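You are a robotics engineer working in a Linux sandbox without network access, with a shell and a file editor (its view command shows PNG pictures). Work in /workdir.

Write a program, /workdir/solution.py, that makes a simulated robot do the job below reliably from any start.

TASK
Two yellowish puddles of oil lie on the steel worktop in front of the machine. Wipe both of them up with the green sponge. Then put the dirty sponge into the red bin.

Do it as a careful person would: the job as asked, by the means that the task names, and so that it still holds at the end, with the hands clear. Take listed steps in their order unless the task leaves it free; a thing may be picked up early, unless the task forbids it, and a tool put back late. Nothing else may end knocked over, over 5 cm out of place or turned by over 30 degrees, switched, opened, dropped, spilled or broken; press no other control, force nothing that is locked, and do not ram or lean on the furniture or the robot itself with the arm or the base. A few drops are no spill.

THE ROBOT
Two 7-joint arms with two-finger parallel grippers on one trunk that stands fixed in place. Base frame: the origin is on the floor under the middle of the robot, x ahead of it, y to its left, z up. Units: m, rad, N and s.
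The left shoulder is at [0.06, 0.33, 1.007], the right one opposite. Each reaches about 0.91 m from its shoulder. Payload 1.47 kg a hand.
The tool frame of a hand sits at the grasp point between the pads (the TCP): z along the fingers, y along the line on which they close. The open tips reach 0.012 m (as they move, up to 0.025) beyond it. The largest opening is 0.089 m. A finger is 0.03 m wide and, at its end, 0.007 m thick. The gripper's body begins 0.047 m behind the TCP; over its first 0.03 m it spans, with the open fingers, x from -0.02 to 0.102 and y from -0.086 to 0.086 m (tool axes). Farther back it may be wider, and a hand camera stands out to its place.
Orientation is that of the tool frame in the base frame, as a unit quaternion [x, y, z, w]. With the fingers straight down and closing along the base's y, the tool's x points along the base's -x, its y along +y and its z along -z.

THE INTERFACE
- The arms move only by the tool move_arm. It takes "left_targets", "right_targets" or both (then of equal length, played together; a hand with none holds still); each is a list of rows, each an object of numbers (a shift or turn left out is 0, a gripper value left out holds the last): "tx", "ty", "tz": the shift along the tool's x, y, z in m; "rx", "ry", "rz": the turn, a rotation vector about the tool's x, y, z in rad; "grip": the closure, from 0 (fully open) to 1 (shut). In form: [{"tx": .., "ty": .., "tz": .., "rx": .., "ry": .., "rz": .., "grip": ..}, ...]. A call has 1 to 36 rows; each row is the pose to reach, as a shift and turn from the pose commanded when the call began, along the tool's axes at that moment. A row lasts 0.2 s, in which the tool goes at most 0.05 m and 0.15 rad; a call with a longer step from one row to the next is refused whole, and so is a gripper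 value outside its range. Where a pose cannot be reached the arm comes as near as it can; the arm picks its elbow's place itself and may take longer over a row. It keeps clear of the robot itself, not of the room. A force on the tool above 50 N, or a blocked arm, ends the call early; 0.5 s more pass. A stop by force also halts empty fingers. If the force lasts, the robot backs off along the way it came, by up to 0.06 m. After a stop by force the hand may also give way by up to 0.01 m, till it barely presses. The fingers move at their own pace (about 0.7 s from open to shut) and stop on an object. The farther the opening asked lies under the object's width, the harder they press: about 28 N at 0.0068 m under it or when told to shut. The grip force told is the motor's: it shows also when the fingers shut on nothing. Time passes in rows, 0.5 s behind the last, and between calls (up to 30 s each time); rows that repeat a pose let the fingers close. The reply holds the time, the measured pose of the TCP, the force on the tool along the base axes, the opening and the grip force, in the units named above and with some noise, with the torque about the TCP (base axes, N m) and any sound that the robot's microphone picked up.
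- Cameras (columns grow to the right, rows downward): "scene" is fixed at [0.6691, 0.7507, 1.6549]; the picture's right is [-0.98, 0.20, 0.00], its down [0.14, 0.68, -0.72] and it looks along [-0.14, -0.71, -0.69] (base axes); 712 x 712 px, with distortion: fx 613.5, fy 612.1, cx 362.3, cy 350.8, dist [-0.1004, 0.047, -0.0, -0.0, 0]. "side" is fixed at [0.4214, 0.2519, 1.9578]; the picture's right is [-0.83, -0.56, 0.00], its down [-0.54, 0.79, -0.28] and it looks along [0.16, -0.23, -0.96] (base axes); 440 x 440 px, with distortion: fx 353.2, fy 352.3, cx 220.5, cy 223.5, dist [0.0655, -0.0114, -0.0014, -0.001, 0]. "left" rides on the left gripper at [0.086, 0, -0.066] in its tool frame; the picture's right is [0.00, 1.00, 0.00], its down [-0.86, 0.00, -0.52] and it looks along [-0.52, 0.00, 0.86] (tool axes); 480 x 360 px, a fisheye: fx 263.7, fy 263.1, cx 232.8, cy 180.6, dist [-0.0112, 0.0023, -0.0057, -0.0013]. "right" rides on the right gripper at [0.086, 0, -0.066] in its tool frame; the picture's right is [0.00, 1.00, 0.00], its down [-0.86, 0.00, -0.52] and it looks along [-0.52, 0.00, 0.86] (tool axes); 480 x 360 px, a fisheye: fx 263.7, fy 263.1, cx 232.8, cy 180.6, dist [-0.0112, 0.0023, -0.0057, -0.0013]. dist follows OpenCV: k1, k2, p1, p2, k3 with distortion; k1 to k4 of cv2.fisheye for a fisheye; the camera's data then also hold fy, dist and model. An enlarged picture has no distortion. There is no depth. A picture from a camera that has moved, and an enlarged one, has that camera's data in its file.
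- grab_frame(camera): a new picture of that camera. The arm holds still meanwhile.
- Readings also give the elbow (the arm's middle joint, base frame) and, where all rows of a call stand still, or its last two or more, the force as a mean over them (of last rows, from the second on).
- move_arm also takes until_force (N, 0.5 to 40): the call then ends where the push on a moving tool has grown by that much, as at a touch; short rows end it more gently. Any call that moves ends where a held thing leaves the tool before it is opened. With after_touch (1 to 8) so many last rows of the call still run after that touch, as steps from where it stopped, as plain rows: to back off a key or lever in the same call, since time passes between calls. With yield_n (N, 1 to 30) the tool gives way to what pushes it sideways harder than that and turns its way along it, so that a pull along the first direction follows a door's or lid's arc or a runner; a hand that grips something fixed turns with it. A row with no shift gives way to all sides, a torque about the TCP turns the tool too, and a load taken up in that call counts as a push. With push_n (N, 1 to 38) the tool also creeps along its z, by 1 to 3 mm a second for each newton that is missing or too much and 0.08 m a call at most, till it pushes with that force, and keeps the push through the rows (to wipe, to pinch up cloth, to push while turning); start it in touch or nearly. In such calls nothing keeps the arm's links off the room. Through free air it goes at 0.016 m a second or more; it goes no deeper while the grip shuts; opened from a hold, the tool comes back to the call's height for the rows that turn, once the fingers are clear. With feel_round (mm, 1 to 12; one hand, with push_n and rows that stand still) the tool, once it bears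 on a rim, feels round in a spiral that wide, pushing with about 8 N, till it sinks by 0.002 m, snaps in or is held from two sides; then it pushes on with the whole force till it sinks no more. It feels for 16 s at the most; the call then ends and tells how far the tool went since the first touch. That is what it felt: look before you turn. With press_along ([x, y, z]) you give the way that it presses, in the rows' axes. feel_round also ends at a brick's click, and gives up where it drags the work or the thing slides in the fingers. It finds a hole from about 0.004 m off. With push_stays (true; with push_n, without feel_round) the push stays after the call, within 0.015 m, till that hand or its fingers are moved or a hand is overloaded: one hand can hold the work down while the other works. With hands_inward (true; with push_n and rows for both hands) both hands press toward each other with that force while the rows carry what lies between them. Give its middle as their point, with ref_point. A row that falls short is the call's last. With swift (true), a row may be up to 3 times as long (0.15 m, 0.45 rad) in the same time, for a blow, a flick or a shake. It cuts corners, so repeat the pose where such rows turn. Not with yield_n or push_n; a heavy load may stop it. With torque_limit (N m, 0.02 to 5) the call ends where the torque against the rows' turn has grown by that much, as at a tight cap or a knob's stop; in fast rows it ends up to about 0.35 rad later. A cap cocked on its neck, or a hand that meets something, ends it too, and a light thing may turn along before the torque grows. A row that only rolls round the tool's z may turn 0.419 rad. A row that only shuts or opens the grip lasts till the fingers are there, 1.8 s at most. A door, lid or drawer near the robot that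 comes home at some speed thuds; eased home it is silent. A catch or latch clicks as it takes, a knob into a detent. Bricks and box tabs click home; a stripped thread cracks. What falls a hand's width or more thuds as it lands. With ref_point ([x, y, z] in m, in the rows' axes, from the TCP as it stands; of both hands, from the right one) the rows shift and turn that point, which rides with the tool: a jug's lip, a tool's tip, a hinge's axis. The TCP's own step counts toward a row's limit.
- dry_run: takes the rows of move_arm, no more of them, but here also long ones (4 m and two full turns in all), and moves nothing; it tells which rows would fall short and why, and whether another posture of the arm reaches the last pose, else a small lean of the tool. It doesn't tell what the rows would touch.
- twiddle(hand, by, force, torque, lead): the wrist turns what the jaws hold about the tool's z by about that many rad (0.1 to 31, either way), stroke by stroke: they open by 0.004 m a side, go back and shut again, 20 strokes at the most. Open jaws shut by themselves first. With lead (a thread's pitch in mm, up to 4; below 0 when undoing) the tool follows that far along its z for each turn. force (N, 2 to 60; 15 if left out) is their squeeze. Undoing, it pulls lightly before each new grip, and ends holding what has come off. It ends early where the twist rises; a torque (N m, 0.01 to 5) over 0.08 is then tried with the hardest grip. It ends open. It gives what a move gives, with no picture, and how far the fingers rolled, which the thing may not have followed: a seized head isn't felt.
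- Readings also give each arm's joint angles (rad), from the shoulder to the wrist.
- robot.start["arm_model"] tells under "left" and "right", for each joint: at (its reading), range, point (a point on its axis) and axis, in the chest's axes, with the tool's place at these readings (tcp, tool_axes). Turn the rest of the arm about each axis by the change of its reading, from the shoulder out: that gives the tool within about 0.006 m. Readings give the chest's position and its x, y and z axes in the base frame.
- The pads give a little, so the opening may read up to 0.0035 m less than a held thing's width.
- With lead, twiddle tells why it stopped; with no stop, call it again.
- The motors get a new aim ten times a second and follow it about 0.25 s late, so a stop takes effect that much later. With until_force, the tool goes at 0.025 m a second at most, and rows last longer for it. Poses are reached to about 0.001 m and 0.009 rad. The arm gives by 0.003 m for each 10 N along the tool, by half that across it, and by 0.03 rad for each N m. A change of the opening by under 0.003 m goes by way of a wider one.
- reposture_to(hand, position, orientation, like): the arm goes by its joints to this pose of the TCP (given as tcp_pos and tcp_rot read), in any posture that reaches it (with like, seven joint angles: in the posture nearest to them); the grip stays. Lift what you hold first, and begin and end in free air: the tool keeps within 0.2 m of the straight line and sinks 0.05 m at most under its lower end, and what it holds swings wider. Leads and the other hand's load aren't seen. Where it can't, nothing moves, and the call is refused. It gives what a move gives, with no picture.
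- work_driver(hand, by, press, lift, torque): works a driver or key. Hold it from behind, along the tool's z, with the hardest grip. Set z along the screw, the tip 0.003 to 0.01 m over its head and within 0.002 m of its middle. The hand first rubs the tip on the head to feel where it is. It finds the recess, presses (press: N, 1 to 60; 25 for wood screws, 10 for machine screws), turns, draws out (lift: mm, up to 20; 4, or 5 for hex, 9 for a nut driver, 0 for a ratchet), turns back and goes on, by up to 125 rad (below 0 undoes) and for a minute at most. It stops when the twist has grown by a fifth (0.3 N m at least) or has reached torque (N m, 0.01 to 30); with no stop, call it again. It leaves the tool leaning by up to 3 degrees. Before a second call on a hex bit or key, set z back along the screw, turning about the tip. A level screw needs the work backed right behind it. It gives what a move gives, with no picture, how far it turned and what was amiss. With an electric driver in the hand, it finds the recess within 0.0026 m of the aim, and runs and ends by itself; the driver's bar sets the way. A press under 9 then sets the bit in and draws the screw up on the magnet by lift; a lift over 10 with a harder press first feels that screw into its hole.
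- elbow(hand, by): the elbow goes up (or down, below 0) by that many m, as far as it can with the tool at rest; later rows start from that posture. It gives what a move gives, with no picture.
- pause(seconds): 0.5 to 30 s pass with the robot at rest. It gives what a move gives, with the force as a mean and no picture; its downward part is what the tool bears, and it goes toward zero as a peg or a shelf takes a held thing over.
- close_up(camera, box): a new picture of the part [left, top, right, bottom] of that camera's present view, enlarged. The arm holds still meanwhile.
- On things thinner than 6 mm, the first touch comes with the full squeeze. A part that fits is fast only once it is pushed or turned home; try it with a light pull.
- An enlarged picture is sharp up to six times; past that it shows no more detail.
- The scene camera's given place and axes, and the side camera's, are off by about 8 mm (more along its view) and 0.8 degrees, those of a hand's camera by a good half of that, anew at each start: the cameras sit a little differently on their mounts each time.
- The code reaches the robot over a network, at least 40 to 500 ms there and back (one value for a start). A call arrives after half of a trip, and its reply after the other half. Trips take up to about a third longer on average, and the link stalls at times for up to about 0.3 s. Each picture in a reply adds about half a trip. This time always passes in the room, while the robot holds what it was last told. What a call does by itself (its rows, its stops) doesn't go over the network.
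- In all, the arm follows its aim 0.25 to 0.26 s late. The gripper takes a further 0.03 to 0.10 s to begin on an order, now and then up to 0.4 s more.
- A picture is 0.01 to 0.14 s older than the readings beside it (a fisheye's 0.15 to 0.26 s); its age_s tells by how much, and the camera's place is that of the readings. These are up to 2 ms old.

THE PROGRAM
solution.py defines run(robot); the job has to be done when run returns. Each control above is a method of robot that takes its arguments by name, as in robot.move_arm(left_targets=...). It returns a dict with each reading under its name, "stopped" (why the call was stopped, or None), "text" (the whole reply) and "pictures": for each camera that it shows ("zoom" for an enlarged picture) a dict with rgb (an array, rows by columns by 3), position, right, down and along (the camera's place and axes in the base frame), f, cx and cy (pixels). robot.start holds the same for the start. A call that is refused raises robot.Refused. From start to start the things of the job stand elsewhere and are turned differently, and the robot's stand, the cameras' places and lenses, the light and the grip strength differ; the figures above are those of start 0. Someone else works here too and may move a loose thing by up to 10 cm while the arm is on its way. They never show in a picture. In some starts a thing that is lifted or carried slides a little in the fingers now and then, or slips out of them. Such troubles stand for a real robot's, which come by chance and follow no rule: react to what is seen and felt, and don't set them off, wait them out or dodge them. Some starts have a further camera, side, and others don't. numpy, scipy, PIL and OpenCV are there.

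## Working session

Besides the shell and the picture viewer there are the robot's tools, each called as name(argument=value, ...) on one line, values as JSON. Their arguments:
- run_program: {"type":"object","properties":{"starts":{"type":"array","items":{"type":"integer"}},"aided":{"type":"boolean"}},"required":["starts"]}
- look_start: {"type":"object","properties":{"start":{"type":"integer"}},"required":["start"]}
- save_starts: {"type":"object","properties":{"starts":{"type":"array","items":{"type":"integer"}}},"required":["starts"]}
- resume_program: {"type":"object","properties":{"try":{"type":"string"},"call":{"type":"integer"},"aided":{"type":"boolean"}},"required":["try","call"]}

Start 0 reads:
time: 0.0
left_tcp_pos: [0.3289, 0.2124, 1.1933]
left_tcp_rot: [0.0, 1.0, 0.0, 0.0]
left_ft_force: [-0.2, -0.3, -0.8]
left_torque: [0.0, -0.04, -0.01]
left_width: 0.0888
left_grasp_force: 0.0
left_joint angles: [1.175, -0.609, -0.436, 1.85, -0.255, 1.847, -2.403]
left_elbow: [0.0368, 0.458, 1.2735]
right_tcp_pos: [0.3601, -0.1527, 1.2501]
right_tcp_rot: [0.0, 1.0, 0.0, 0.001]
right_ft_force: [-0.5, -0.4, 0.4]
right_torque: [-0.04, 0.0, -0.01]
right_width: 0.0889
right_grasp_force: 0.1
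right_joint angles: [1.134, -0.284, -0.436, 1.457, -0.129, 1.939, -2.475]
right_elbow: [0.0668, -0.3731, 1.3014]
chest position: [0.0002, 0.0, 1.007]
chest axes: [[1.0, 0.0, 0.0], [0.0, 1.0, 0.0], [0.0, 0.0, 1.0]]
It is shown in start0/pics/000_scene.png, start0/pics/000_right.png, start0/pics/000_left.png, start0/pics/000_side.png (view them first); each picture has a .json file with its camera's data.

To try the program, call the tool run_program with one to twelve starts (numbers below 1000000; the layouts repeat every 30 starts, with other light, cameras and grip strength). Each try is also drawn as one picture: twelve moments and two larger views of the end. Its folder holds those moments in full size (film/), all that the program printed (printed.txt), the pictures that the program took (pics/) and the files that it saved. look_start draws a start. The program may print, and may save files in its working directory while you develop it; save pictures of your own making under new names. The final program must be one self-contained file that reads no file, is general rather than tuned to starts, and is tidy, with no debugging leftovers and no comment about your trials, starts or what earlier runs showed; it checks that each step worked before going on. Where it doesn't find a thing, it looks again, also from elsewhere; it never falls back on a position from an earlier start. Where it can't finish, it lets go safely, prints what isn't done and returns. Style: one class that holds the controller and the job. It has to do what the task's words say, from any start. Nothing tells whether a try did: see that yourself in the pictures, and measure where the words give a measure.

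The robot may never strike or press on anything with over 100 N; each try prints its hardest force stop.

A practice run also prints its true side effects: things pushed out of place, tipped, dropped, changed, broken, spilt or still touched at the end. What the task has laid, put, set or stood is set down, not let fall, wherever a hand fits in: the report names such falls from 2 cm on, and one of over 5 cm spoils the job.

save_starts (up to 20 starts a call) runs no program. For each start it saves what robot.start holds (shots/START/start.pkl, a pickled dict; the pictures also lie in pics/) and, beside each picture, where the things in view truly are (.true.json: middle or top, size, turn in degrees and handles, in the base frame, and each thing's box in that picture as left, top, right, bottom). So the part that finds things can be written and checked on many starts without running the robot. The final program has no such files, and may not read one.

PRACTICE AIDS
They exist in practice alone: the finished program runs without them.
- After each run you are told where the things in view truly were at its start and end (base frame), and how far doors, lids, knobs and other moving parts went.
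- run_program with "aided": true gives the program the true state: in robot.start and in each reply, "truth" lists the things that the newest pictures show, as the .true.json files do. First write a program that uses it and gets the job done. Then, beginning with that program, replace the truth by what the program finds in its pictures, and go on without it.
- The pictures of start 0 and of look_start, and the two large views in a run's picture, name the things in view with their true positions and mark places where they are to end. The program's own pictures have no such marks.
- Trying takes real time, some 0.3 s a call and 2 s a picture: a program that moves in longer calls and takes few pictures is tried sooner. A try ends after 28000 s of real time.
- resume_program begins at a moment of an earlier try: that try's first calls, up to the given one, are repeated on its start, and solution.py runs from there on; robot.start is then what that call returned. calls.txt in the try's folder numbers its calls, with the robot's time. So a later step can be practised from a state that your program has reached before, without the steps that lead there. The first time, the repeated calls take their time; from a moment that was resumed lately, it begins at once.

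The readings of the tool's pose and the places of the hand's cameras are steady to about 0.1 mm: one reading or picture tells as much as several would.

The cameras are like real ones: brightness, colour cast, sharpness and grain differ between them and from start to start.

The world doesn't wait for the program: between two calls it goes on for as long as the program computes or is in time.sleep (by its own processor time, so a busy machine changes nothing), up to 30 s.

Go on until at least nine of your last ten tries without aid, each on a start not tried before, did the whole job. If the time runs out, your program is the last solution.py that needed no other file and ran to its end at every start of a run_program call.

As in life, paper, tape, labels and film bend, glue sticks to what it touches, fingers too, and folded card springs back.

```bash
cd /workdir; ls -laR . | head -50; cat start0/pics/*.json; nproc; python3 -c "import cv2,scipy,numpy;print(cv2.__version__,scipy.__version__,numpy.__version__)"
```

```text
.:
total 16
drwxr-xr-x  4 agent agent 4096 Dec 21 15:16 .
drwxr-xr-x 22 root  root  4096 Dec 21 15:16 ..
drwxr-xr-x  2 agent agent 4096 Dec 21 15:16 pics
drwxr-xr-x  3 agent agent 4096 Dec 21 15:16 start0

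./pics:
total 8
drwxr-xr-x 2 agent agent 4096 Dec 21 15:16 .
drwxr-xr-x 4 agent agent 4096 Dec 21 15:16 ..

./start0:
total 12
drwxr-xr-x 3 agent agent 4096 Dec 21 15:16 .
drwxr-xr-x 4 agent agent 4096 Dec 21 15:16 ..
drwxr-xr-x 2 agent agent 4096 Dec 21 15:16 pics

./start0/pics:
total 1268
drwxr-xr-x 2 agent agent   4096 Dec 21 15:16 .
drwxr-xr-x 3 agent agent   4096 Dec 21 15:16 ..
-rw-r--r-- 1 agent agent    274 Jan  1  1970 000_left.json
-rw-r--r-- 1 agent agent 211631 Jan  1  1970 000_left.png
-rw-r--r-- 1 agent agent    276 Jan  1  1970 000_right.json
-rw-r--r-- 1 agent agent 213818 Jan  1  1970 000_right.png
-rw-r--r-- 1 agent agent    268 Jan  1  1970 000_scene.json
-rw-r--r-- 1 agent agent 572935 Jan  1  1970 000_scene.png
-rw-r--r-- 1 agent agent    278 Jan  1  1970 000_side.json
-rw-r--r-- 1 agent agent 268128 Jan  1  1970 000_side.png
{"position": [0.2415, 0.2116, 1.2591], "right": [0.0024, 1.0, -0.0002], "down": [0.8564, -0.002, 0.5164], "along": [0.5164, -0.0014, -0.8564], "f": 263.7, "cx": 232.8, "cy": 180.6, "fy": 263.1, "dist": [-0.0112, 0.0023, -0.0057, -0.0013], "model": "fisheye", "age_s": 0.197}{"position": [0.2747, -0.1526, 1.3169], "right": [0.0026, 1.0, -0.0008], "down": [0.8555, -0.0018, 0.5178], "along": [0.5178, -0.0019, -0.8555], "f": 263.7, "cx": 232.8, "cy": 180.6, "fy": 263.1, "dist": [-0.0112, 0.0023, -0.0057, -0.0013], "model": "fisheye", "age_s": 0.213}{"position": [0.6691, 0.7507, 1.6549], "right": [-0.98, 0.1988, 0.0], "down": [0.138, 0.6805, -0.7197], "along": [-0.1431, -0.7053, -0.6943], "f": 613.5, "cx": 362.3, "cy": 350.8, "fy": 612.1, "dist": [-0.1004, 0.047, -0.0, -0.0, 0], "model": "radial", "age_s": 0.089}{"position": [0.4214, 0.2519, 1.9578], "right": [-0.8273, -0.5618, 0.0], "down": [-0.5391, 0.7938, -0.2814], "along": [0.1581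, -0.2328, -0.9596], "f": 353.2, "cx": 220.5, "cy": 223.5, "fy": 352.3, "dist": [0.0655, -0.0114, -0.0014, -0.001, 0], "model": "radial", "age_s": 0.111}2
4.12.0 1.16.1 2.3.5
```

View /workdir/start0/pics/000_scene.png

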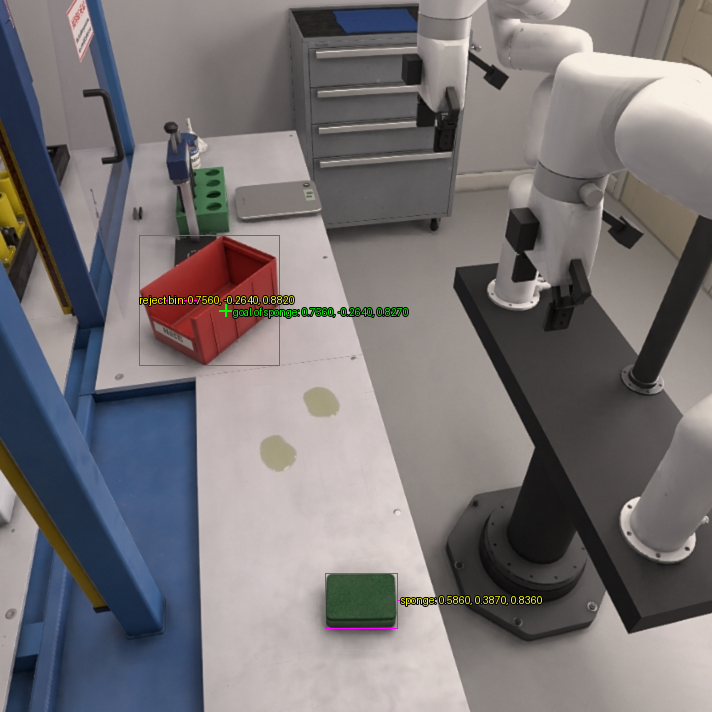

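View /workdir/start0/pics/000_right.png

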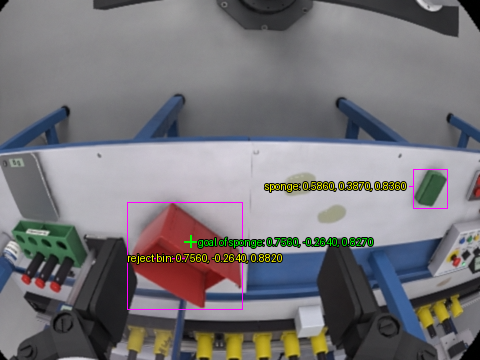

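View /workdir/start0/pics/000_left.png

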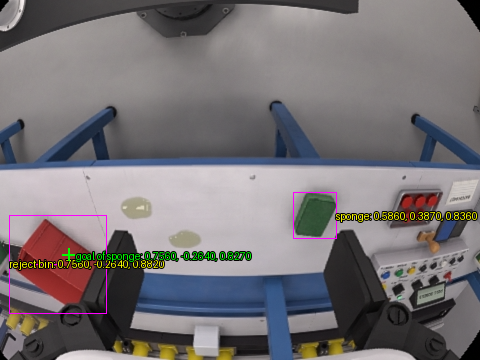

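View /workdir/start0/pics/000_side.png

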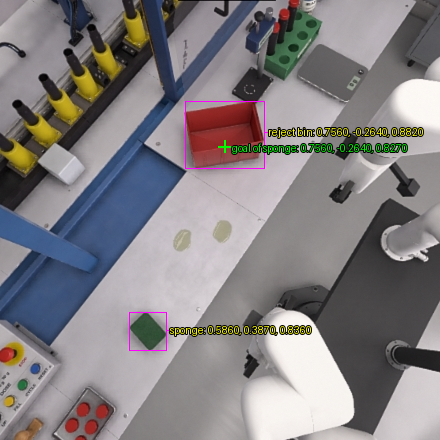

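save_starts(starts=[0,1,2,3,4,5,6,7,8,9,10,11,12,13,14,15,16,17,18,19])

```text
shots/0: start.pkl, pics/000_scene.true.json, pics/000_right.true.json, pics/000_left.true.json, pics/000_side.true.json
shots/1: start.pkl, pics/000_scene.true.json, pics/000_right.true.json, pics/000_left.true.json, pics/000_side.true.json
shots/2: start.pkl, pics/000_scene.true.json, pics/000_right.true.json, pics/000_left.true.json, pics/000_side.true.json
shots/3: start.pkl, pics/000_scene.true.json, pics/000_right.true.json, pics/000_left.true.json, pics/000_side.true.json
shots/4: start.pkl, pics/000_scene.true.json, pics/000_right.true.json, pics/000_left.true.json, pics/000_side.true.json
shots/5: start.pkl, pics/000_scene.true.json, pics/000_right.true.json, pics/000_left.true.json, pics/000_side.true.json
shots/6: start.pkl, pics/000_scene.true.json, pics/000_right.true.json, pics/000_left.true.json, pics/000_side.true.json
shots/7: start.pkl, pics/000_scene.true.json, pics/000_right.true.json, pics/000_left.true.json, pics/000_side.true.json
shots/8: start.pkl, pics/000_scene.true.json, pics/000_right.true.json, pics/000_left.true.json, pics/000_side.true.json
shots/9: start.pkl, pics/000_scene.true.json, pics/000_right.true.json, pics/000_left.true.json, pics/000_side.true.json
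shots/10: start.pkl, pics/000_scene.true.json, pics/000_right.true.json, pics/000_left.true.json, pics/000_side.true.json
shots/11: start.pkl, pics/000_scene.true.json, pics/000_right.true.json, pics/000_left.true.json, pics/000_side.true.json
shots/12: start.pkl, pics/000_scene.true.json, pics/000_right.true.json, pics/000_left.true.json, pics/000_side.true.json
shots/13: start.pkl, pics/000_scene.true.json, pics/000_right.true.json, pics/000_left.true.json, pics/000_side.true.json
shots/14: start.pkl, pics/000_scene.true.json, pics/000_right.true.json, pics/000_left.true.json, pics/000_side.true.json
shots/15: start.pkl, pics/000_scene.true.json, pics/000_right.true.json, pics/000_left.true.json, pics/000_side.true.json
shots/16: start.pkl, pics/000_scene.true.json, pics/000_right.true.json, pics/000_left.true.json, pics/000_side.true.json
shots/17: start.pkl, pics/000_scene.true.json, pics/000_right.true.json, pics/000_left.true.json, pics/000_side.true.json
shots/18: start.pkl, pics/000_scene.true.json, pics/000_right.true.json, pics/000_left.true.json, pics/000_side.true.json
shots/19: start.pkl, pics/000_scene.true.json, pics/000_right.true.json, pics/000_left.true.json, pics/000_side.true.json
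```

```bash
cd /workdir; ls shots/0 shots/0/pics; cat shots/0/pics/*.true.json; python3 -c "
import pickle
s=pickle.load(open('shots/0/start.pkl','rb'))
for k,v in s.items():
    if k=='pictures':
        for c,p in v.items(): print(c,{a:(b if a!='rgb' else b.shape) for a,b in p.items()})
    else: print(k,repr(v))
"
```

```text
shots/0:
pics
start.pkl

shots/0/pics:
000_left.json
000_left.png
000_left.true.json
000_right.json
000_right.png
000_right.true.json
000_scene.json
000_scene.png
000_scene.true.json
000_side.json
000_side.png
000_side.true.json
{"time_s": 0.0, "things": [{"name": "sponge", "centre": [0.586, 0.387, 0.836], "corners": [[0.636, 0.408, 0.823], [0.548, 0.425, 0.823], [0.536, 0.366, 0.823], [0.624, 0.349, 0.837]], "top_z": 0.852, "box": [293, 192, 336, 238]}, {"name": "reject bin", "centre": [0.756, -0.264, 0.882], "size": [0.15, 0.235, 0.125], "yaw": 135.0, "tilt": 0, "foot_top_z": [0.82, 0.945], "handles": [[0.837, -0.183, 0.885]], "box": [9, 215, 106, 313]}]}{"time_s": 0.0, "things": [{"name": "sponge", "centre": [0.586, 0.387, 0.836], "corners": [[0.636, 0.408, 0.823], [0.548, 0.425, 0.823], [0.536, 0.366, 0.823], [0.624, 0.349, 0.837]], "top_z": 0.852, "box": [413, 169, 447, 208]}, {"name": "reject bin", "centre": [0.756, -0.264, 0.882], "size": [0.15, 0.235, 0.125], "yaw": 135.0, "tilt": 0, "foot_top_z": [0.82, 0.945], "handles": [[0.837, -0.183, 0.885]], "box": [127, 202, 242, 309]}]}{"time_s": 0.0, "things": [{"name": "sponge", "centre": [0.586, 0.387, 0.836], "corners": [[0.636, 0.408, 0.823], [0.548, 0.425, 0.823], [0.536, 0.366, 0.823], [0.624, 0.349, 0.837]], "top_z": 0.852, "box": [325, 573, 397, 628]}, {"name": "reject bin", "centre": [0.756, -0.264, 0.882], "size": [0.15, 0.235, 0.125], "yaw": 135.0, "tilt": 0, "foot_top_z": [0.82, 0.945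], "handles": [[0.837, -0.183, 0.885]], "box": [139, 235, 279, 365]}]}{"time_s": 0.0, "things": [{"name": "sponge", "centre": [0.586, 0.387, 0.836], "corners": [[0.636, 0.408, 0.823], [0.548, 0.425, 0.823], [0.536, 0.366, 0.823], [0.624, 0.349, 0.837]], "top_z": 0.852, "box": [129, 312, 166, 350]}, {"name": "reject bin", "centre": [0.756, -0.264, 0.882], "size": [0.15, 0.235, 0.125], "yaw": 135.0, "tilt": 0, "foot_top_z": [0.82, 0.945], "handles": [[0.837, -0.183, 0.885]], "box": [185, 101, 264, 168]}]}stopped None
text 'time: 0.0\nleft_tcp_pos: [0.3289, 0.2124, 1.1933]\nleft_tcp_rot: [0.0, 1.0, 0.0, 0.0]\nleft_ft_force: [-0.2, -0.3, -0.8]\nleft_torque: [0.0, -0.04, -0.01]\nleft_width: 0.0888\nleft_grasp_force: 0.0\nleft_joint angles: [1.175, -0.609, -0.436, 1.85, -0.255, 1.847, -2.403]\nleft_elbow: [0.0368, 0.458, 1.2735]\nright_tcp_pos: [0.3601, -0.1527, 1.2501]\nright_tcp_rot: [0.0, 1.0, 0.0, 0.001]\nright_ft_force: [-0.5, -0.4, 0.4]\nright_torque: [-0.04, 0.0, -0.01]\nright_width: 0.0889\nright_grasp_force: 0.1\nright_joint angles: [1.134, -0.284, -0.436, 1.457, -0.129, 1.939, -2.475]\nright_elbow: [0.0668, -0.3731, 1.3014]\nchest position: [0.0002, 0.0, 1.007]\nchest axes: [[1.0, 0.0, 0.0], [0.0, 1.0, 0.0], [0.0, 0.0, 1.0]]'
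time 0.0
left_tcp_pos [0.3289, 0.2124, 1.1933]
left_tcp_rot [0.0, 1.0, 0.0, 0.0]
left_ft_force [-0.2, -0.3, -0.8]
left_torque [0.0, -0.04, -0.01]
left_width 0.0888
left_grasp_force 0.0
left_joint angles [1.175, -0.609, -0.436, 1.85, -0.255, 1.847, -2.403]
left_elbow [0.0368, 0.458, 1.2735]
right_tcp_pos [0.3601, -0.1527, 1.2501]
right_tcp_rot [0.0, 1.0, 0.0, 0.001]
right_ft_force [-0.5, -0.4, 0.4]
right_torque [-0.04, 0.0, -0.01]
right_width 0.0889
right_grasp_force 0.1
right_joint angles [1.134, -0.284, -0.436, 1.457, -0.129, 1.939, -2.475]
right_elbow [0.0668, -0.3731, 1.3014]
chest position [0.0002, 0.0, 1.007]
chest axes [[1.0, 0.0, 0.0], [0.0, 1.0, 0.0], [0.0, 0.0, 1.0]]
scene {'position': array([0.6691, 0.7507, 1.6549]), 'right': array([-0.98  ,  0.1988,  0.    ]), 'down': array([ 0.138 ,  0.6805, -0.7197]), 'along': array([-0.1431, -0.7053, -0.6943]), 'f': 613.5, 'cx': 362.3, 'cy': 350.8, 'fy': 612.1, 'dist': array([-0.1004,  0.047 , -0.    , -0.    ,  0.    ]), 'model': 'radial', 'age_s': 0.089, 'rgb': (712, 712, 3)}
right {'position': array([ 0.2747, -0.1526,  1.3169]), 'right': array([ 2.6e-03,  1.0e+00, -8.0e-04]), 'down': array([ 0.8555, -0.0018,  0.5178]), 'along': array([ 0.5178, -0.0019, -0.8555]), 'f': 263.7, 'cx': 232.8, 'cy': 180.6, 'fy': 263.1, 'dist': array([-0.0112,  0.0023, -0.0057, -0.0013]), 'model': 'fisheye', 'age_s': 0.213, 'rgb': (360, 480, 3)}
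left {'position': array([0.2415, 0.2116, 1.2591]), 'right': array([ 2.4e-03,  1.0e+00, -2.0e-04]), 'down': array([ 0.8564, -0.002 ,  0.5164]), 'along': array([ 0.5164, -0.0014, -0.8564]), 'f': 263.7, 'cx': 232.8, 'cy': 180.6, 'fy': 263.1, 'dist': array([-0.0112,  0.0023, -0.0057, -0.0013]), 'model': 'fisheye', 'age_s': 0.197, 'rgb': (360, 480, 3)}
side {'position': array([0.4214, 0.2519, 1.9578]), 'right': array([-0.8273, -0.5618,  0.    ]), 'down': array([-0.5391,  0.7938, -0.2814]), 'along': array([ 0.1581, -0.2328, -0.9596]), 'f': 353.2, 'cx': 220.5, 'cy': 223.5, 'fy': 352.3, 'dist': array([ 0.0655, -0.0114, -0.0014, -0.001 ,  0.    ]), 'model': 'radial', 'age_s': 0.111, 'rgb': (440, 440, 3)}
arm_model {'left': {'at': [1.17513, -0.60929, -0.4372, 1.8497, -0.25464, 1.84708, -2.40332], 'range': [[-3.05433, 3.05433], [-2.02458, 2.05949], [-3.05433, 3.05433], [-0.05236, 3.15905], [-3.05433, 3.05433], [-1.65806, 3.10669], [-3.05433, 3.05433]], 'point': [[0.06, 0.33, 0.0], [0.06, 0.33, 0.0], [-0.0046, 0.4847, 0.2403], [0.0309, 0.4573, 0.2675], [0.2726, 0.2637, 0.4331], [0.2726, 0.2637, 0.4331], [0.3288, 0.2126, 0.3361]], 'axis': [[0.0, 0.0, -1.0], [0.9227, 0.3854, 0.0], [0.2206, -0.5281, -0.82], [0.7022, 0.6695, -0.2423], [-0.7116, 0.6475, -0.2728], [0.673, 0.7396, 0.0], [-0.0001, 0.0, 1.0]], 'slides': [False, False, False, False, False, False, False], 'tcp': [0.3288, 0.2126, 0.1863], 'tool_axes': [[-1.0, 0.0, -0.0001], [0.0, 1.0, 0.0], [0.0001, 0.0, -1.0]]}, 'right': {'at': [1.13411, -0.28362, -0.43668, 1.45752, -0.12863, 1.93871, -2.47505], 'range': [[-3.05433, 3.05433], [-2.02458, 2.05949], [-3.05433, 3.05433], [-0.05236, 3.15905], [-3.05433, 3.05433], [-1.65806, 3.10669], [-3.05433, 3.05433]], 'point': [[0.06, -0.33, 0.0], [0.06, -0.33, 0.0], [0.0253, -0.4043, 0.2813],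 [0.0647, -0.3723, 0.2946], [0.3001, -0.1996, 0.4898], [0.3001, -0.1996, 0.4898], [0.36, -0.1527, 0.3929]], 'axis': [[0.0, 0.0, 1.0], [-0.9061, 0.423, 0.0], [-0.1184, -0.2536, 0.96], [-0.6494, 0.7512, 0.1184], [0.7329, 0.5769, 0.3606], [-0.6181, 0.7861, -0.0014], [0.0016, -0.0005, -1.0]], 'slides': [False, False, False, False, False, False, False], 'tcp': [0.3602, -0.1528, 0.2431], 'tool_axes': [[-1.0, 0.0003, -0.0016], [0.0003, 1.0, -0.0005], [0.0016, -0.0005, -1.0]]}}
```

```bash
cd /workdir; cat > mont.py <<'E'
import sys,cv2,numpy as np
def mont(files,out,cols,w):
    ims=[]
    for f in files:
        im=cv2.imread(f) if isinstance(f,str) else f
        if im is None: im=np.zeros((10,10,3),np.uint8)
        ims.append(cv2.resize(im,(w,int(w*im.shape[0]/im.shape[1])),interpolation=cv2.INTER_AREA if im.shape[1]>w else cv2.INTER_CUBIC))
    h=max(i.shape[0] for i in ims)
    rows=(len(ims)+cols-1)//cols
    M=np.zeros((rows*h,cols*w,3),np.uint8)
    for k,i in enumerate(ims):
        M[k//cols*h:k//cols*h+i.shape[0],k%cols*w:k%cols*w+w]=i
    cv2.imwrite(out,M)
if __name__=='__main__':
    mont(sys.argv[4:],sys.argv[1],int(sys.argv[2]),int(sys.argv[3]))
E
python3 mont.py m1.png 4 480 $(for i in $(seq 0 11); do echo shots/$i/pics/000_scene.png; done)
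python3 mont.py m2.png 4 480 $(for i in $(seq 12 19); do echo shots/$i/pics/000_scene.png; done)
python3 -c "
import pickle,json,numpy as np
for i in range(20):
    s=pickle.load(open(f'shots/{i}/start.pkl','rb'))
    T={}
    for c in s['pictures']:
        for t in json.load(open(f'shots/{i}/pics/000_{c}.true.json'))['things']: T[t['name']]=t
    sp=T['sponge'];b=T['reject bin']
    c=np.array(sp['corners'])
    e=[c[(k+1)%4,:2]-c[k,:2] for k in range(2)]
    print(i,list(T),'sp',sp['centre'],sp['top_z'],[round(np.linalg.norm(x),3) for x in e],round(np.degrees(np.arctan2(e[0][1],e[0][0]))),'bin',b['centre'],b['size'],b['yaw'],b['foot_top_z'],s['left_tcp_pos'],s['right_tcp_pos'],s['chest position'],s['pictures']['scene']['position'],s['pictures']['scene']['rgb'].shape,s['pictures']['left']['rgb'].shape,s['pictures']['left']['model'])
"
```

```text
0 ['sponge', 'reject bin'] sp [0.586, 0.387, 0.836] 0.852 [np.float64(0.09), np.float64(0.06)] 169 bin [0.756, -0.264, 0.882] [0.15, 0.235, 0.125] 135.0 [0.82, 0.945] [0.3289, 0.2124, 1.1933] [0.3601, -0.1527, 1.2501] [0.0002, 0.0, 1.007] [0.6691 0.7507 1.6549] (712, 712, 3) (360, 480, 3) fisheye
1 ['sponge', 'reject bin'] sp [0.806, 0.347, 0.836] 0.852 [np.float64(0.059), np.float64(0.09)] 164 bin [0.831, -0.226, 0.882] [0.15, 0.235, 0.125] 180.0 [0.82, 0.945] [0.3603, 0.1533, 1.2324] [0.3766, -0.1066, 1.1601] [0.0, 0.0001, 1.0071] [ 0.7992 -0.5024  1.7821] (712, 712, 3) (360, 480, 3) fisheye
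2 ['sponge', 'reject bin'] sp [0.661, 0.331, 0.836] 0.852 [np.float64(0.06), np.float64(0.09)] 105 bin [0.857, -0.267, 0.882] [0.15, 0.235, 0.125] -24.0 [0.82, 0.945] [0.3518, 0.1715, 1.2465] [0.355, -0.1651, 1.2444] [-0.0002, 0.0, 1.0071] [0.7665 0.7808 1.5614] (712, 712, 3) (360, 480, 3) fisheye
3 ['sponge', 'reject bin'] sp [0.792, 0.484, 0.836] 0.852 [np.float64(0.09), np.float64(0.06)] 98 bin [0.853, -0.221, 0.882] [0.15, 0.235, 0.125] -98.0 [0.82, 0.945] [0.3408, 0.1933, 1.263] [0.384, -0.0773, 1.1946] [-0.0001, 0.0001, 1.0072] [ 0.7392 -0.8211  2.0024] (712, 712, 3) (360, 480, 3) fisheye
4 ['sponge', 'reject bin'] sp [0.793, 0.372, 0.836] 0.852 [np.float64(0.09), np.float64(0.06)] 139 bin [0.715, -0.317, 0.882] [0.15, 0.235, 0.125] 114.0 [0.82, 0.945] [0.3279, 0.628, 1.1826] [0.3681, -0.1337, 1.2169] [0.0001, -0.0002, 1.007] [0.8791 0.7872 1.7858] (712, 712, 3) (360, 480, 3) fisheye
5 ['sponge', 'reject bin', 'red cap', 'cap tray'] sp [0.781, 0.266, 0.836] 0.852 [np.float64(0.059), np.float64(0.09)] 96 bin [0.855, -0.314, 0.882] [0.15, 0.235, 0.125] 71.0 [0.82, 0.945] [0.3574, 0.5983, 1.1756] [0.4296, -0.2421, 1.1654] [0.0002, -0.0001, 1.0072] [ 0.9063 -0.6564  1.7639] (712, 712, 3) (360, 480, 3) fisheye
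6 ['sponge', 'reject bin'] sp [0.607, 0.342, 0.836] 0.852 [np.float64(0.06), np.float64(0.089)] 156 bin [0.614, -0.465, 0.882] [0.15, 0.235, 0.125] 16.0 [0.82, 0.945] [0.3752, 0.1119, 1.1737] [0.3405, -0.1931, 1.1877] [-0.0001, -0.0, 1.0069] [ 0.7846 -0.9085  1.5554] (712, 712, 3) (360, 480, 3) fisheye
7 ['sponge', 'reject bin'] sp [0.528, 0.4, 0.836] 0.852 [np.float64(0.09), np.float64(0.06)] 96 bin [0.758, -0.188, 0.882] [0.15, 0.235, 0.125] -106.0 [0.82, 0.945] [0.3365, 0.2001, 1.2619] [0.379, -0.0979, 1.2308] [-0.0001, 0.0001, 1.0068] [0.6401 0.7838 1.6641] (712, 712, 3) (360, 480, 3) fisheye
8 ['sponge', 'reject bin'] sp [0.663, 0.304, 0.836] 0.852 [np.float64(0.09), np.float64(0.06)] 172 bin [0.824, -0.177, 0.882] [0.15, 0.235, 0.125] 100.0 [0.82, 0.945] [0.3563, 0.1626, 1.1591] [0.363, -0.147, 1.162] [0.0001, 0.0001, 1.0069] [ 0.7216 -0.6107  1.6514] (712, 712, 3) (360, 480, 3) fisheye
9 ['sponge', 'reject bin'] sp [0.598, 0.291, 0.836] 0.852 [np.float64(0.089), np.float64(0.06)] 91 bin [0.838, -0.269, 0.882] [0.15, 0.235, 0.125] 77.0 [0.82, 0.945] [0.3366, 0.2004, 1.1654] [0.3654, -0.1403, 1.2496] [0.0, 0.0001, 1.007] [0.7672 0.6348 1.7076] (712, 712, 3) (360, 480, 3) fisheye
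10 ['sponge', 'reject bin'] sp [0.572, 0.332, 0.836] 0.852 [np.float64(0.09), np.float64(0.06)] 156 bin [0.7, -0.252, 0.882] [0.15, 0.235, 0.125] -70.0 [0.82, 0.945] [0.3589, 0.1566, 1.219] [0.3717, -0.1237, 1.1644] [0.0001, -0.0002, 1.007] [ 0.8507 -0.6003  1.6682] (712, 712, 3) (360, 480, 3) fisheye
11 ['sponge', 'reject bin'] sp [0.724, 0.437, 0.836] 0.852 [np.float64(0.06), np.float64(0.09)] 171 bin [0.731, -0.353, 0.882] [0.15, 0.235, 0.125] -51.0 [0.82, 0.945] [0.3251, 0.6303, 1.1609] [0.3775, -0.1038, 1.1643] [0.0, 0.0001, 1.0068] [0.8872 0.8725 1.705 ] (712, 712, 3) (360, 480, 3) fisheye
12 ['sponge', 'reject bin', 'red cap', 'cap tray'] sp [0.731, 0.315, 0.836] 0.852 [np.float64(0.09), np.float64(0.06)] 168 bin [0.608, -0.326, 0.882] [0.15, 0.235, 0.125] 17.0 [0.82, 0.945] [0.3545, 0.6018, 1.1684] [0.3538, -0.1665, 1.1739] [-0.0001, -0.0001, 1.0071] [0.9324 0.62   1.8388] (712, 712, 3) (360, 480, 3) fisheye
13 ['sponge', 'reject bin'] sp [0.578, 0.36, 0.836] 0.852 [np.float64(0.089), np.float64(0.06)] 138 bin [0.71, -0.178, 0.882] [0.15, 0.235, 0.125] 61.0 [0.82, 0.945] [0.324, 0.2196, 1.1997] [0.3751, -0.1129, 1.1705] [-0.0001, 0.0001, 1.007] [0.698  0.8212 2.033 ] (712, 712, 3) (360, 480, 3) fisheye
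14 ['sponge', 'reject bin'] sp [0.71, 0.344, 0.836] 0.852 [np.float64(0.06), np.float64(0.089)] 156 bin [0.653, -0.366, 0.882] [0.15, 0.235, 0.125] 135.0 [0.82, 0.945] [0.3659, 0.1393, 1.2545] [0.3552, -0.1651, 1.209] [-0.0, 0.0, 1.007] [0.6542 0.6913 1.6505] (712, 712, 3) (360, 480, 3) fisheye
15 ['sponge', 'reject bin'] sp [0.589, 0.321, 0.836] 0.852 [np.float64(0.061), np.float64(0.09)] 136 bin [0.611, -0.27, 0.882] [0.15, 0.235, 0.125] -15.0 [0.82, 0.945] [0.3333, 0.2057, 1.1842] [0.3752, -0.1117, 1.2318] [-0.0001, 0.0001, 1.0071] [0.6596 0.6817 1.5868] (712, 712, 3) (360, 480, 3) fisheye
16 ['sponge', 'reject bin', 'red cap'] sp [0.723, 0.427, 0.836] 0.852 [np.float64(0.06), np.float64(0.09)] 143 bin [0.564, -0.451, 0.882] [0.15, 0.235, 0.125] -174.0 [0.82, 0.945] [0.3337, 0.6224, 1.1957] [0.3614, -0.1503, 1.1719] [0.0001, -0.0, 1.007] [ 0.8791 -0.8555  1.6068] (712, 712, 3) (360, 480, 3) fisheye
17 ['sponge', 'reject bin'] sp [0.559, 0.314, 0.836] 0.852 [np.float64(0.059), np.float64(0.089)] 101 bin [0.563, -0.268, 0.882] [0.15, 0.235, 0.125] 18.0 [0.82, 0.945] [0.3242, 0.2197, 1.1703] [0.3635, -0.1459, 1.1954] [-0.0, 0.0002, 1.0071] [ 0.5877 -0.6403  1.6673] (712, 712, 3) (360, 480, 3) fisheye
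18 ['sponge', 'reject bin', 'red cap'] sp [0.642, 0.344, 0.836] 0.852 [np.float64(0.06), np.float64(0.09)] 111 bin [0.784, -0.179, 0.882] [0.15, 0.235, 0.125] -163.0 [0.82, 0.945] [0.3135, 0.64, 1.1732] [0.3754, -0.1107, 1.1897] [-0.0, -0.0, 1.0072] [ 0.744  -0.4879  1.8135] (712, 712, 3) (360, 480, 3) fisheye
19 ['sponge', 'reject bin'] sp [0.589, 0.31, 0.836] 0.852 [np.float64(0.09), np.float64(0.06)] 174 bin [0.609, -0.258, 0.882] [0.15, 0.235, 0.125] 136.0 [0.82, 0.945] [0.3673, 0.1358, 1.242] [0.3705, -0.1269, 1.1953] [-0.0, -0.0, 1.007] [ 0.9198 -0.5308  1.6632] (712, 712, 3) (360, 480, 3) fisheye
```

View /workdir/m1.png

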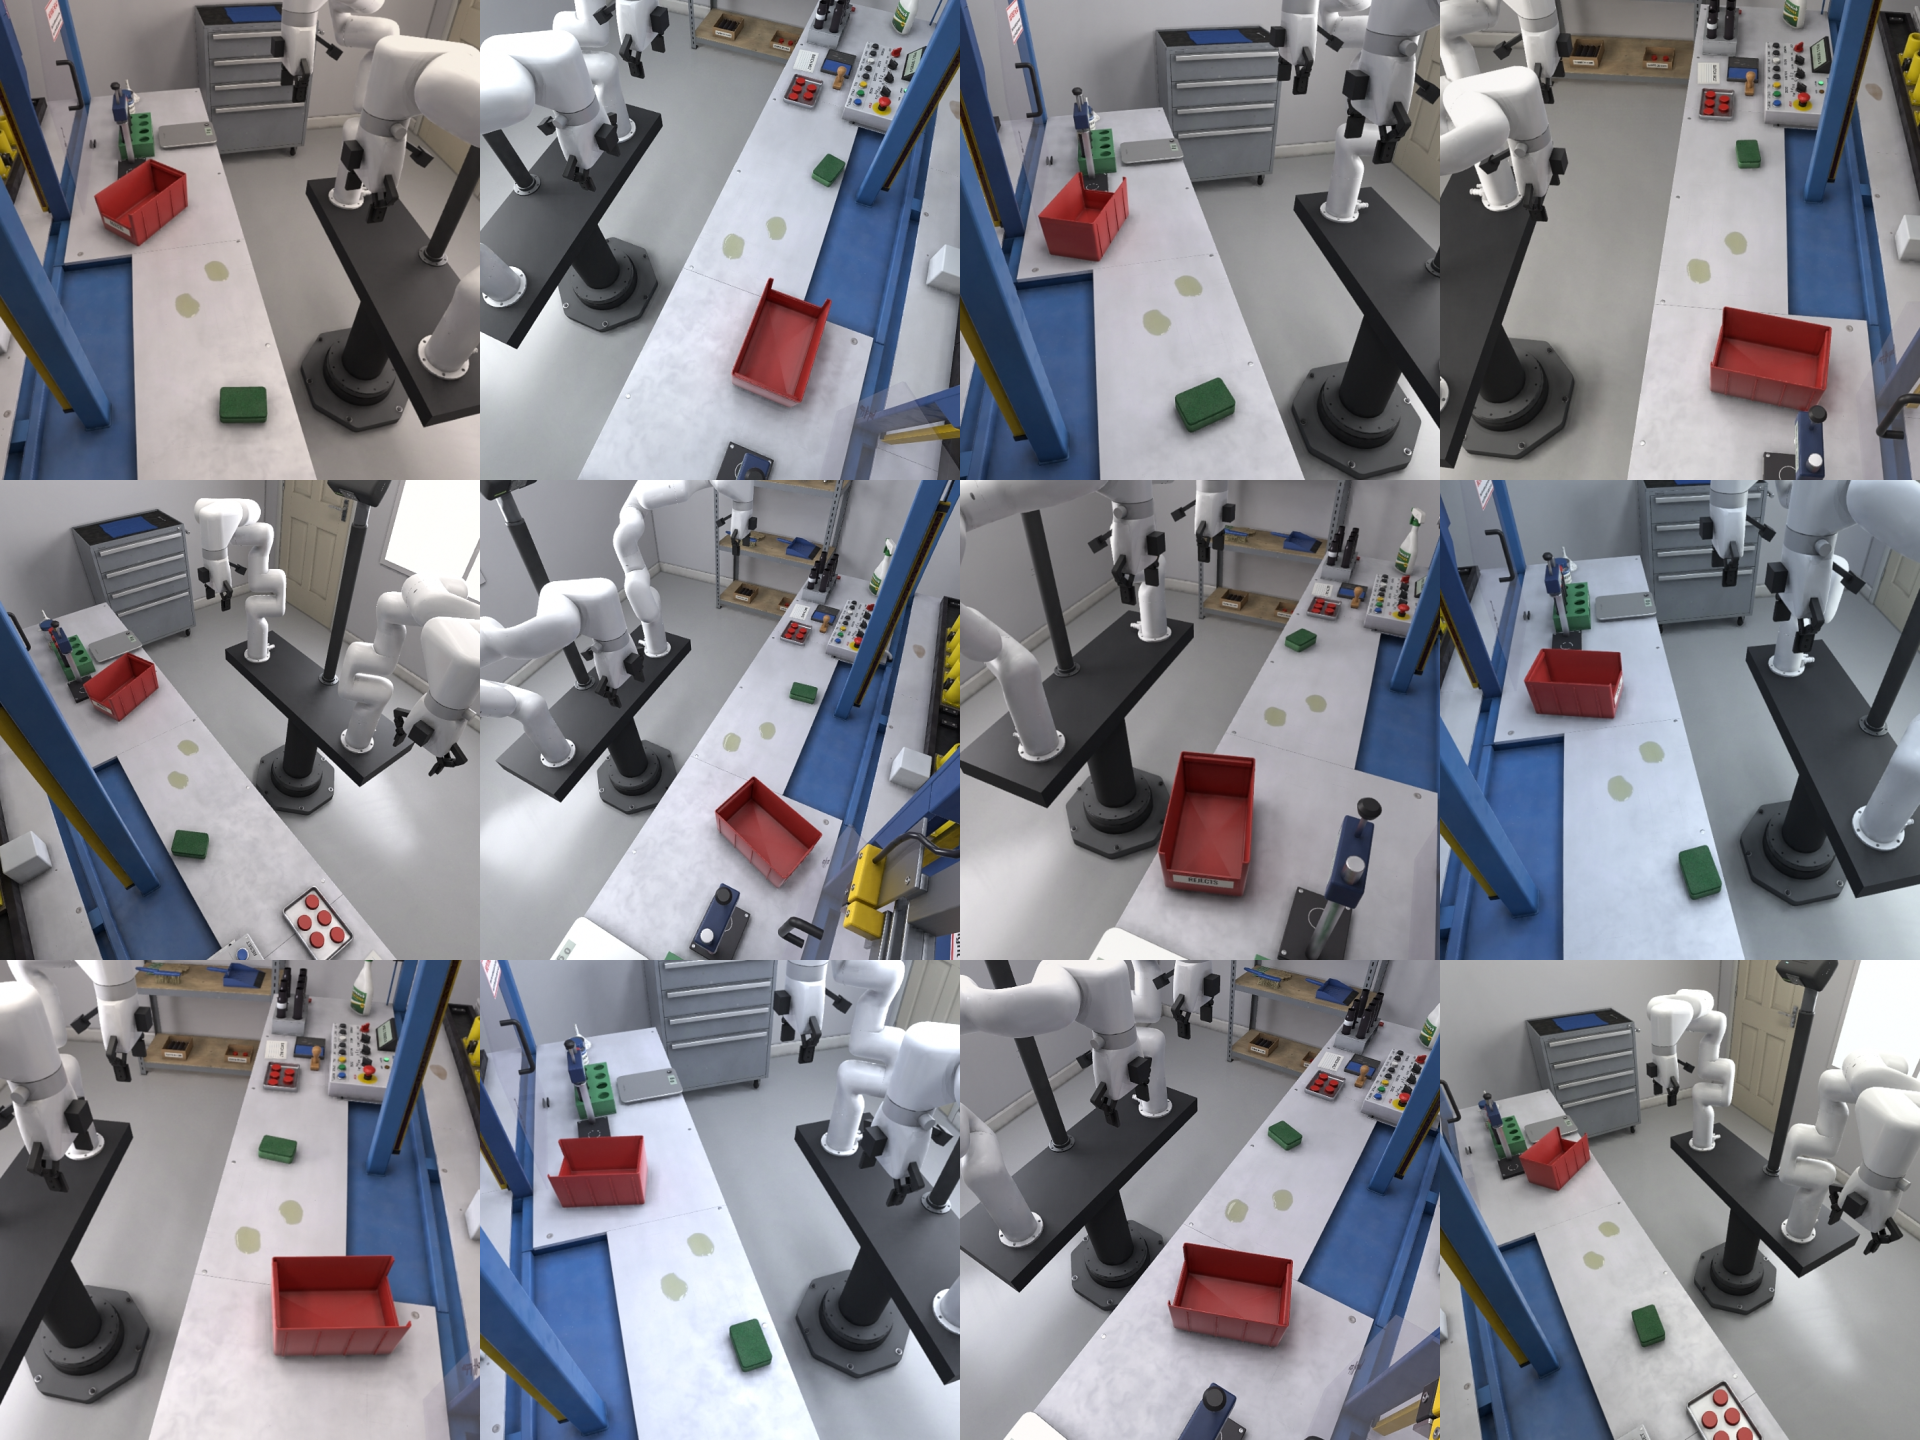

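View /workdir/m2.png

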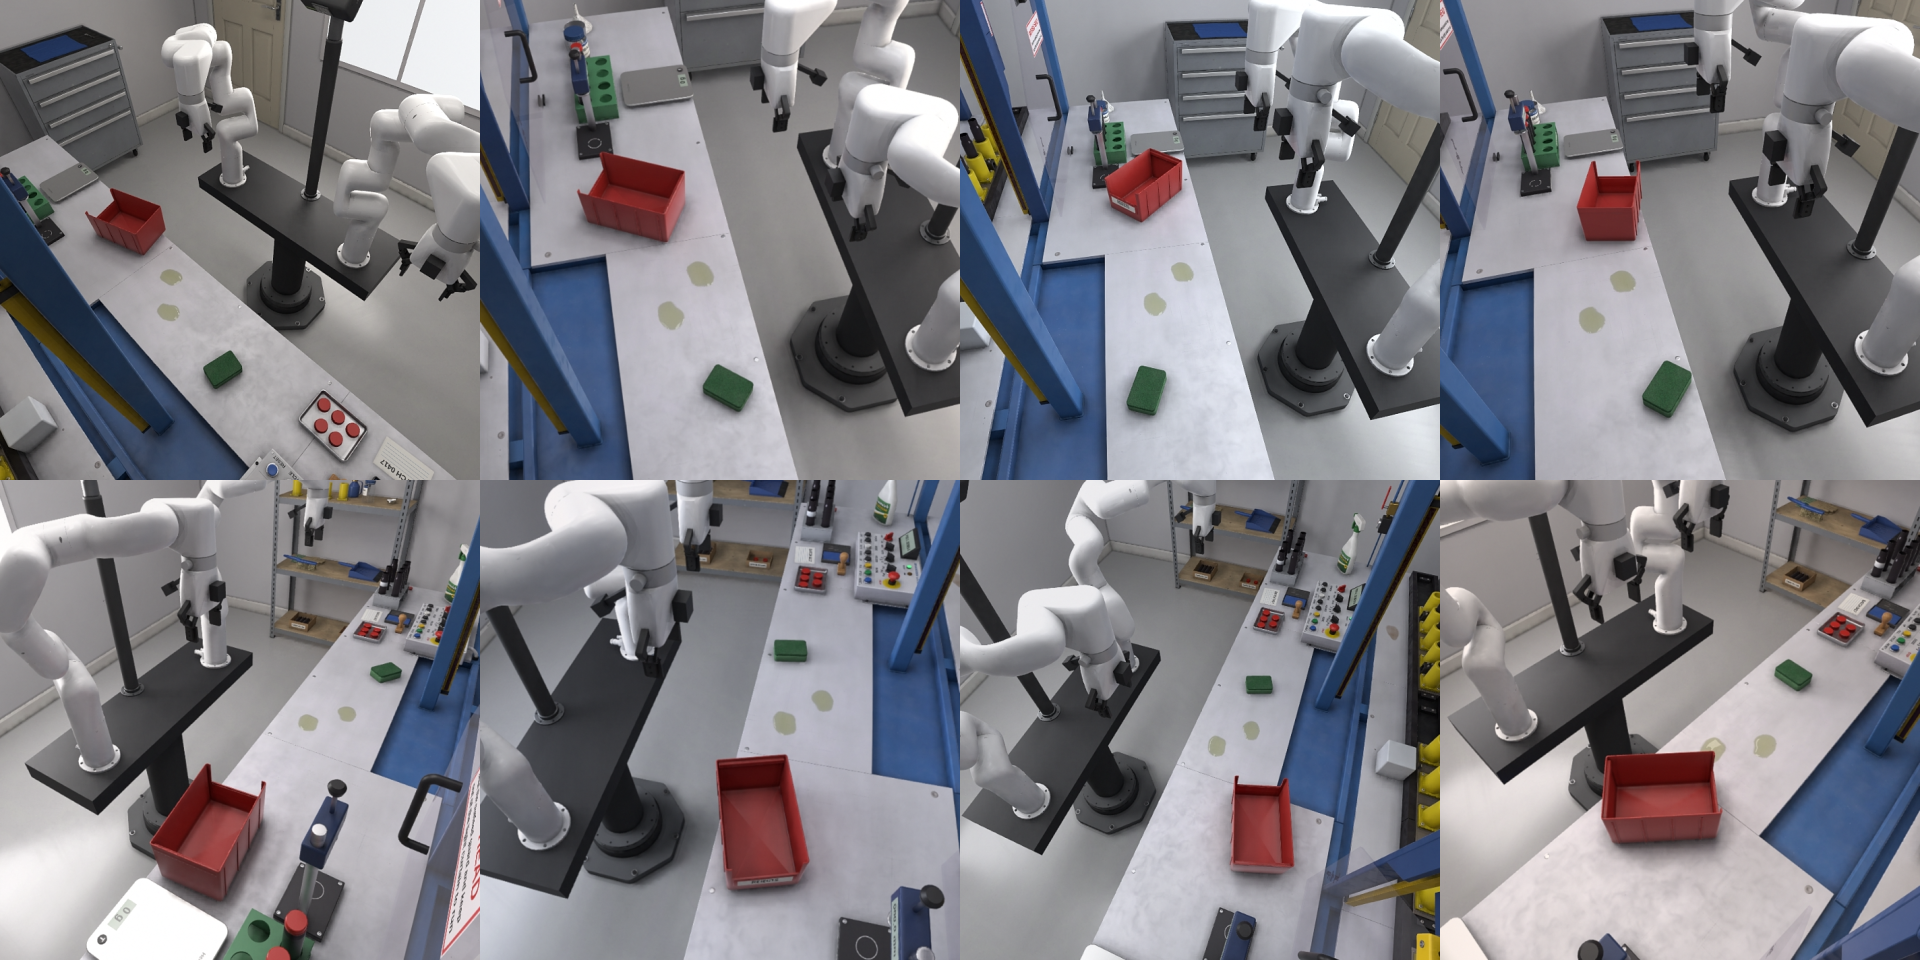

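```bash
cd /workdir; cat > lib.py <<'E'
import pickle,json,numpy as np,cv2
def load(i): return pickle.load(open(f'/workdir/shots/{i}/start.pkl','rb'))
def truth(i):
    T={}
    for c in load(i)['pictures']:
        for t in json.load(open(f'/workdir/shots/{i}/pics/000_{c}.true.json'))['things']: T[t['name']]=t
    return T
def loadpic(path):
    p=json.load(open(path.replace('.png','.json')))
    p['rgb']=cv2.imread(path)[:,:,::-1].copy()
    return p
def project(p,X):
    X=np.asarray(X,float)
    d=X-np.asarray(p['position'])
    x,y,z=d@np.asarray(p['right']),d@np.asarray(p['down']),d@np.asarray(p['along'])
    k=p.get('dist')
    if p.get('model')=='fisheye':
        r=np.hypot(x,y)+1e-12;t=np.arctan2(r,z);t2=t*t
        s=t*(1+t2*(k[0]+t2*(k[1]+t2*(k[2]+t2*k[3]))))/r
        a,b=x*s,y*s
    else:
        a,b=x/z,y/z
        if k is not None:
            r2=a*a+b*b;s=1+r2*(k[0]+r2*(k[1]+r2*k[4]))
            a,b=a*s+2*k[2]*a*b+k[3]*(r2+2*a*a),b*s+k[2]*(r2+2*b*b)+2*k[3]*a*b
    return np.stack([p['cx']+p['f']*a,p['cy']+p.get('fy',p['f'])*b],-1)
def top(p,z=0.82,xr=(0.35,1.15),yr=(-0.8,0.8),res=0.002):
    xs=np.arange(xr[1],xr[0],-res);ys=np.arange(yr[1],yr[0],-res)
    G=np.stack(np.broadcast_arrays(xs[:,None],ys[None,:],z),-1)
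    uv=project(p,G).astype(np.float32)
    return cv2.remap(np.ascontiguousarray(p['rgb'][:,:,::-1]),uv[...,0],uv[...,1],cv2.INTER_LINEAR)
E
python3 -c "
from lib import *
from mont import mont
ims=[]
for i in range(20):
    s=load(i);im=top(s['pictures']['scene'])
    for x in np.arange(.4,1.15,.1): cv2.line(im,(0,int((1.15-x)/.002)),(10,int((1.15-x)/.002)),(0,0,255))
    for sy in (.33,-.33):
        cv2.circle(im,(int((.8-sy)/.002),int((1.15-.06)/.002)),int(.72/.002),(0,255,255))
        cv2.circle(im,(int((.8-sy)/.002),int((1.15-.06)/.002)),int(.85/.002),(255,255,0))
    cv2.putText(im,str(i),(10,30),0,1,(0,0,255),2)
    ims.append(im)
mont(ims,'m1.png',4,500)
mont([load(0)['pictures']['scene']['rgb'][0:356,356:712,::-1],load(14)['pictures']['scene']['rgb'][0:356,356:712,::-1],load(17)['pictures']['scene']['rgb'][0:356,50:406,::-1],load(11)['pictures']['scene']['rgb'][150:506,356:712,::-1]],'m2.png',2,800)
"
```

```text
(no output)
```

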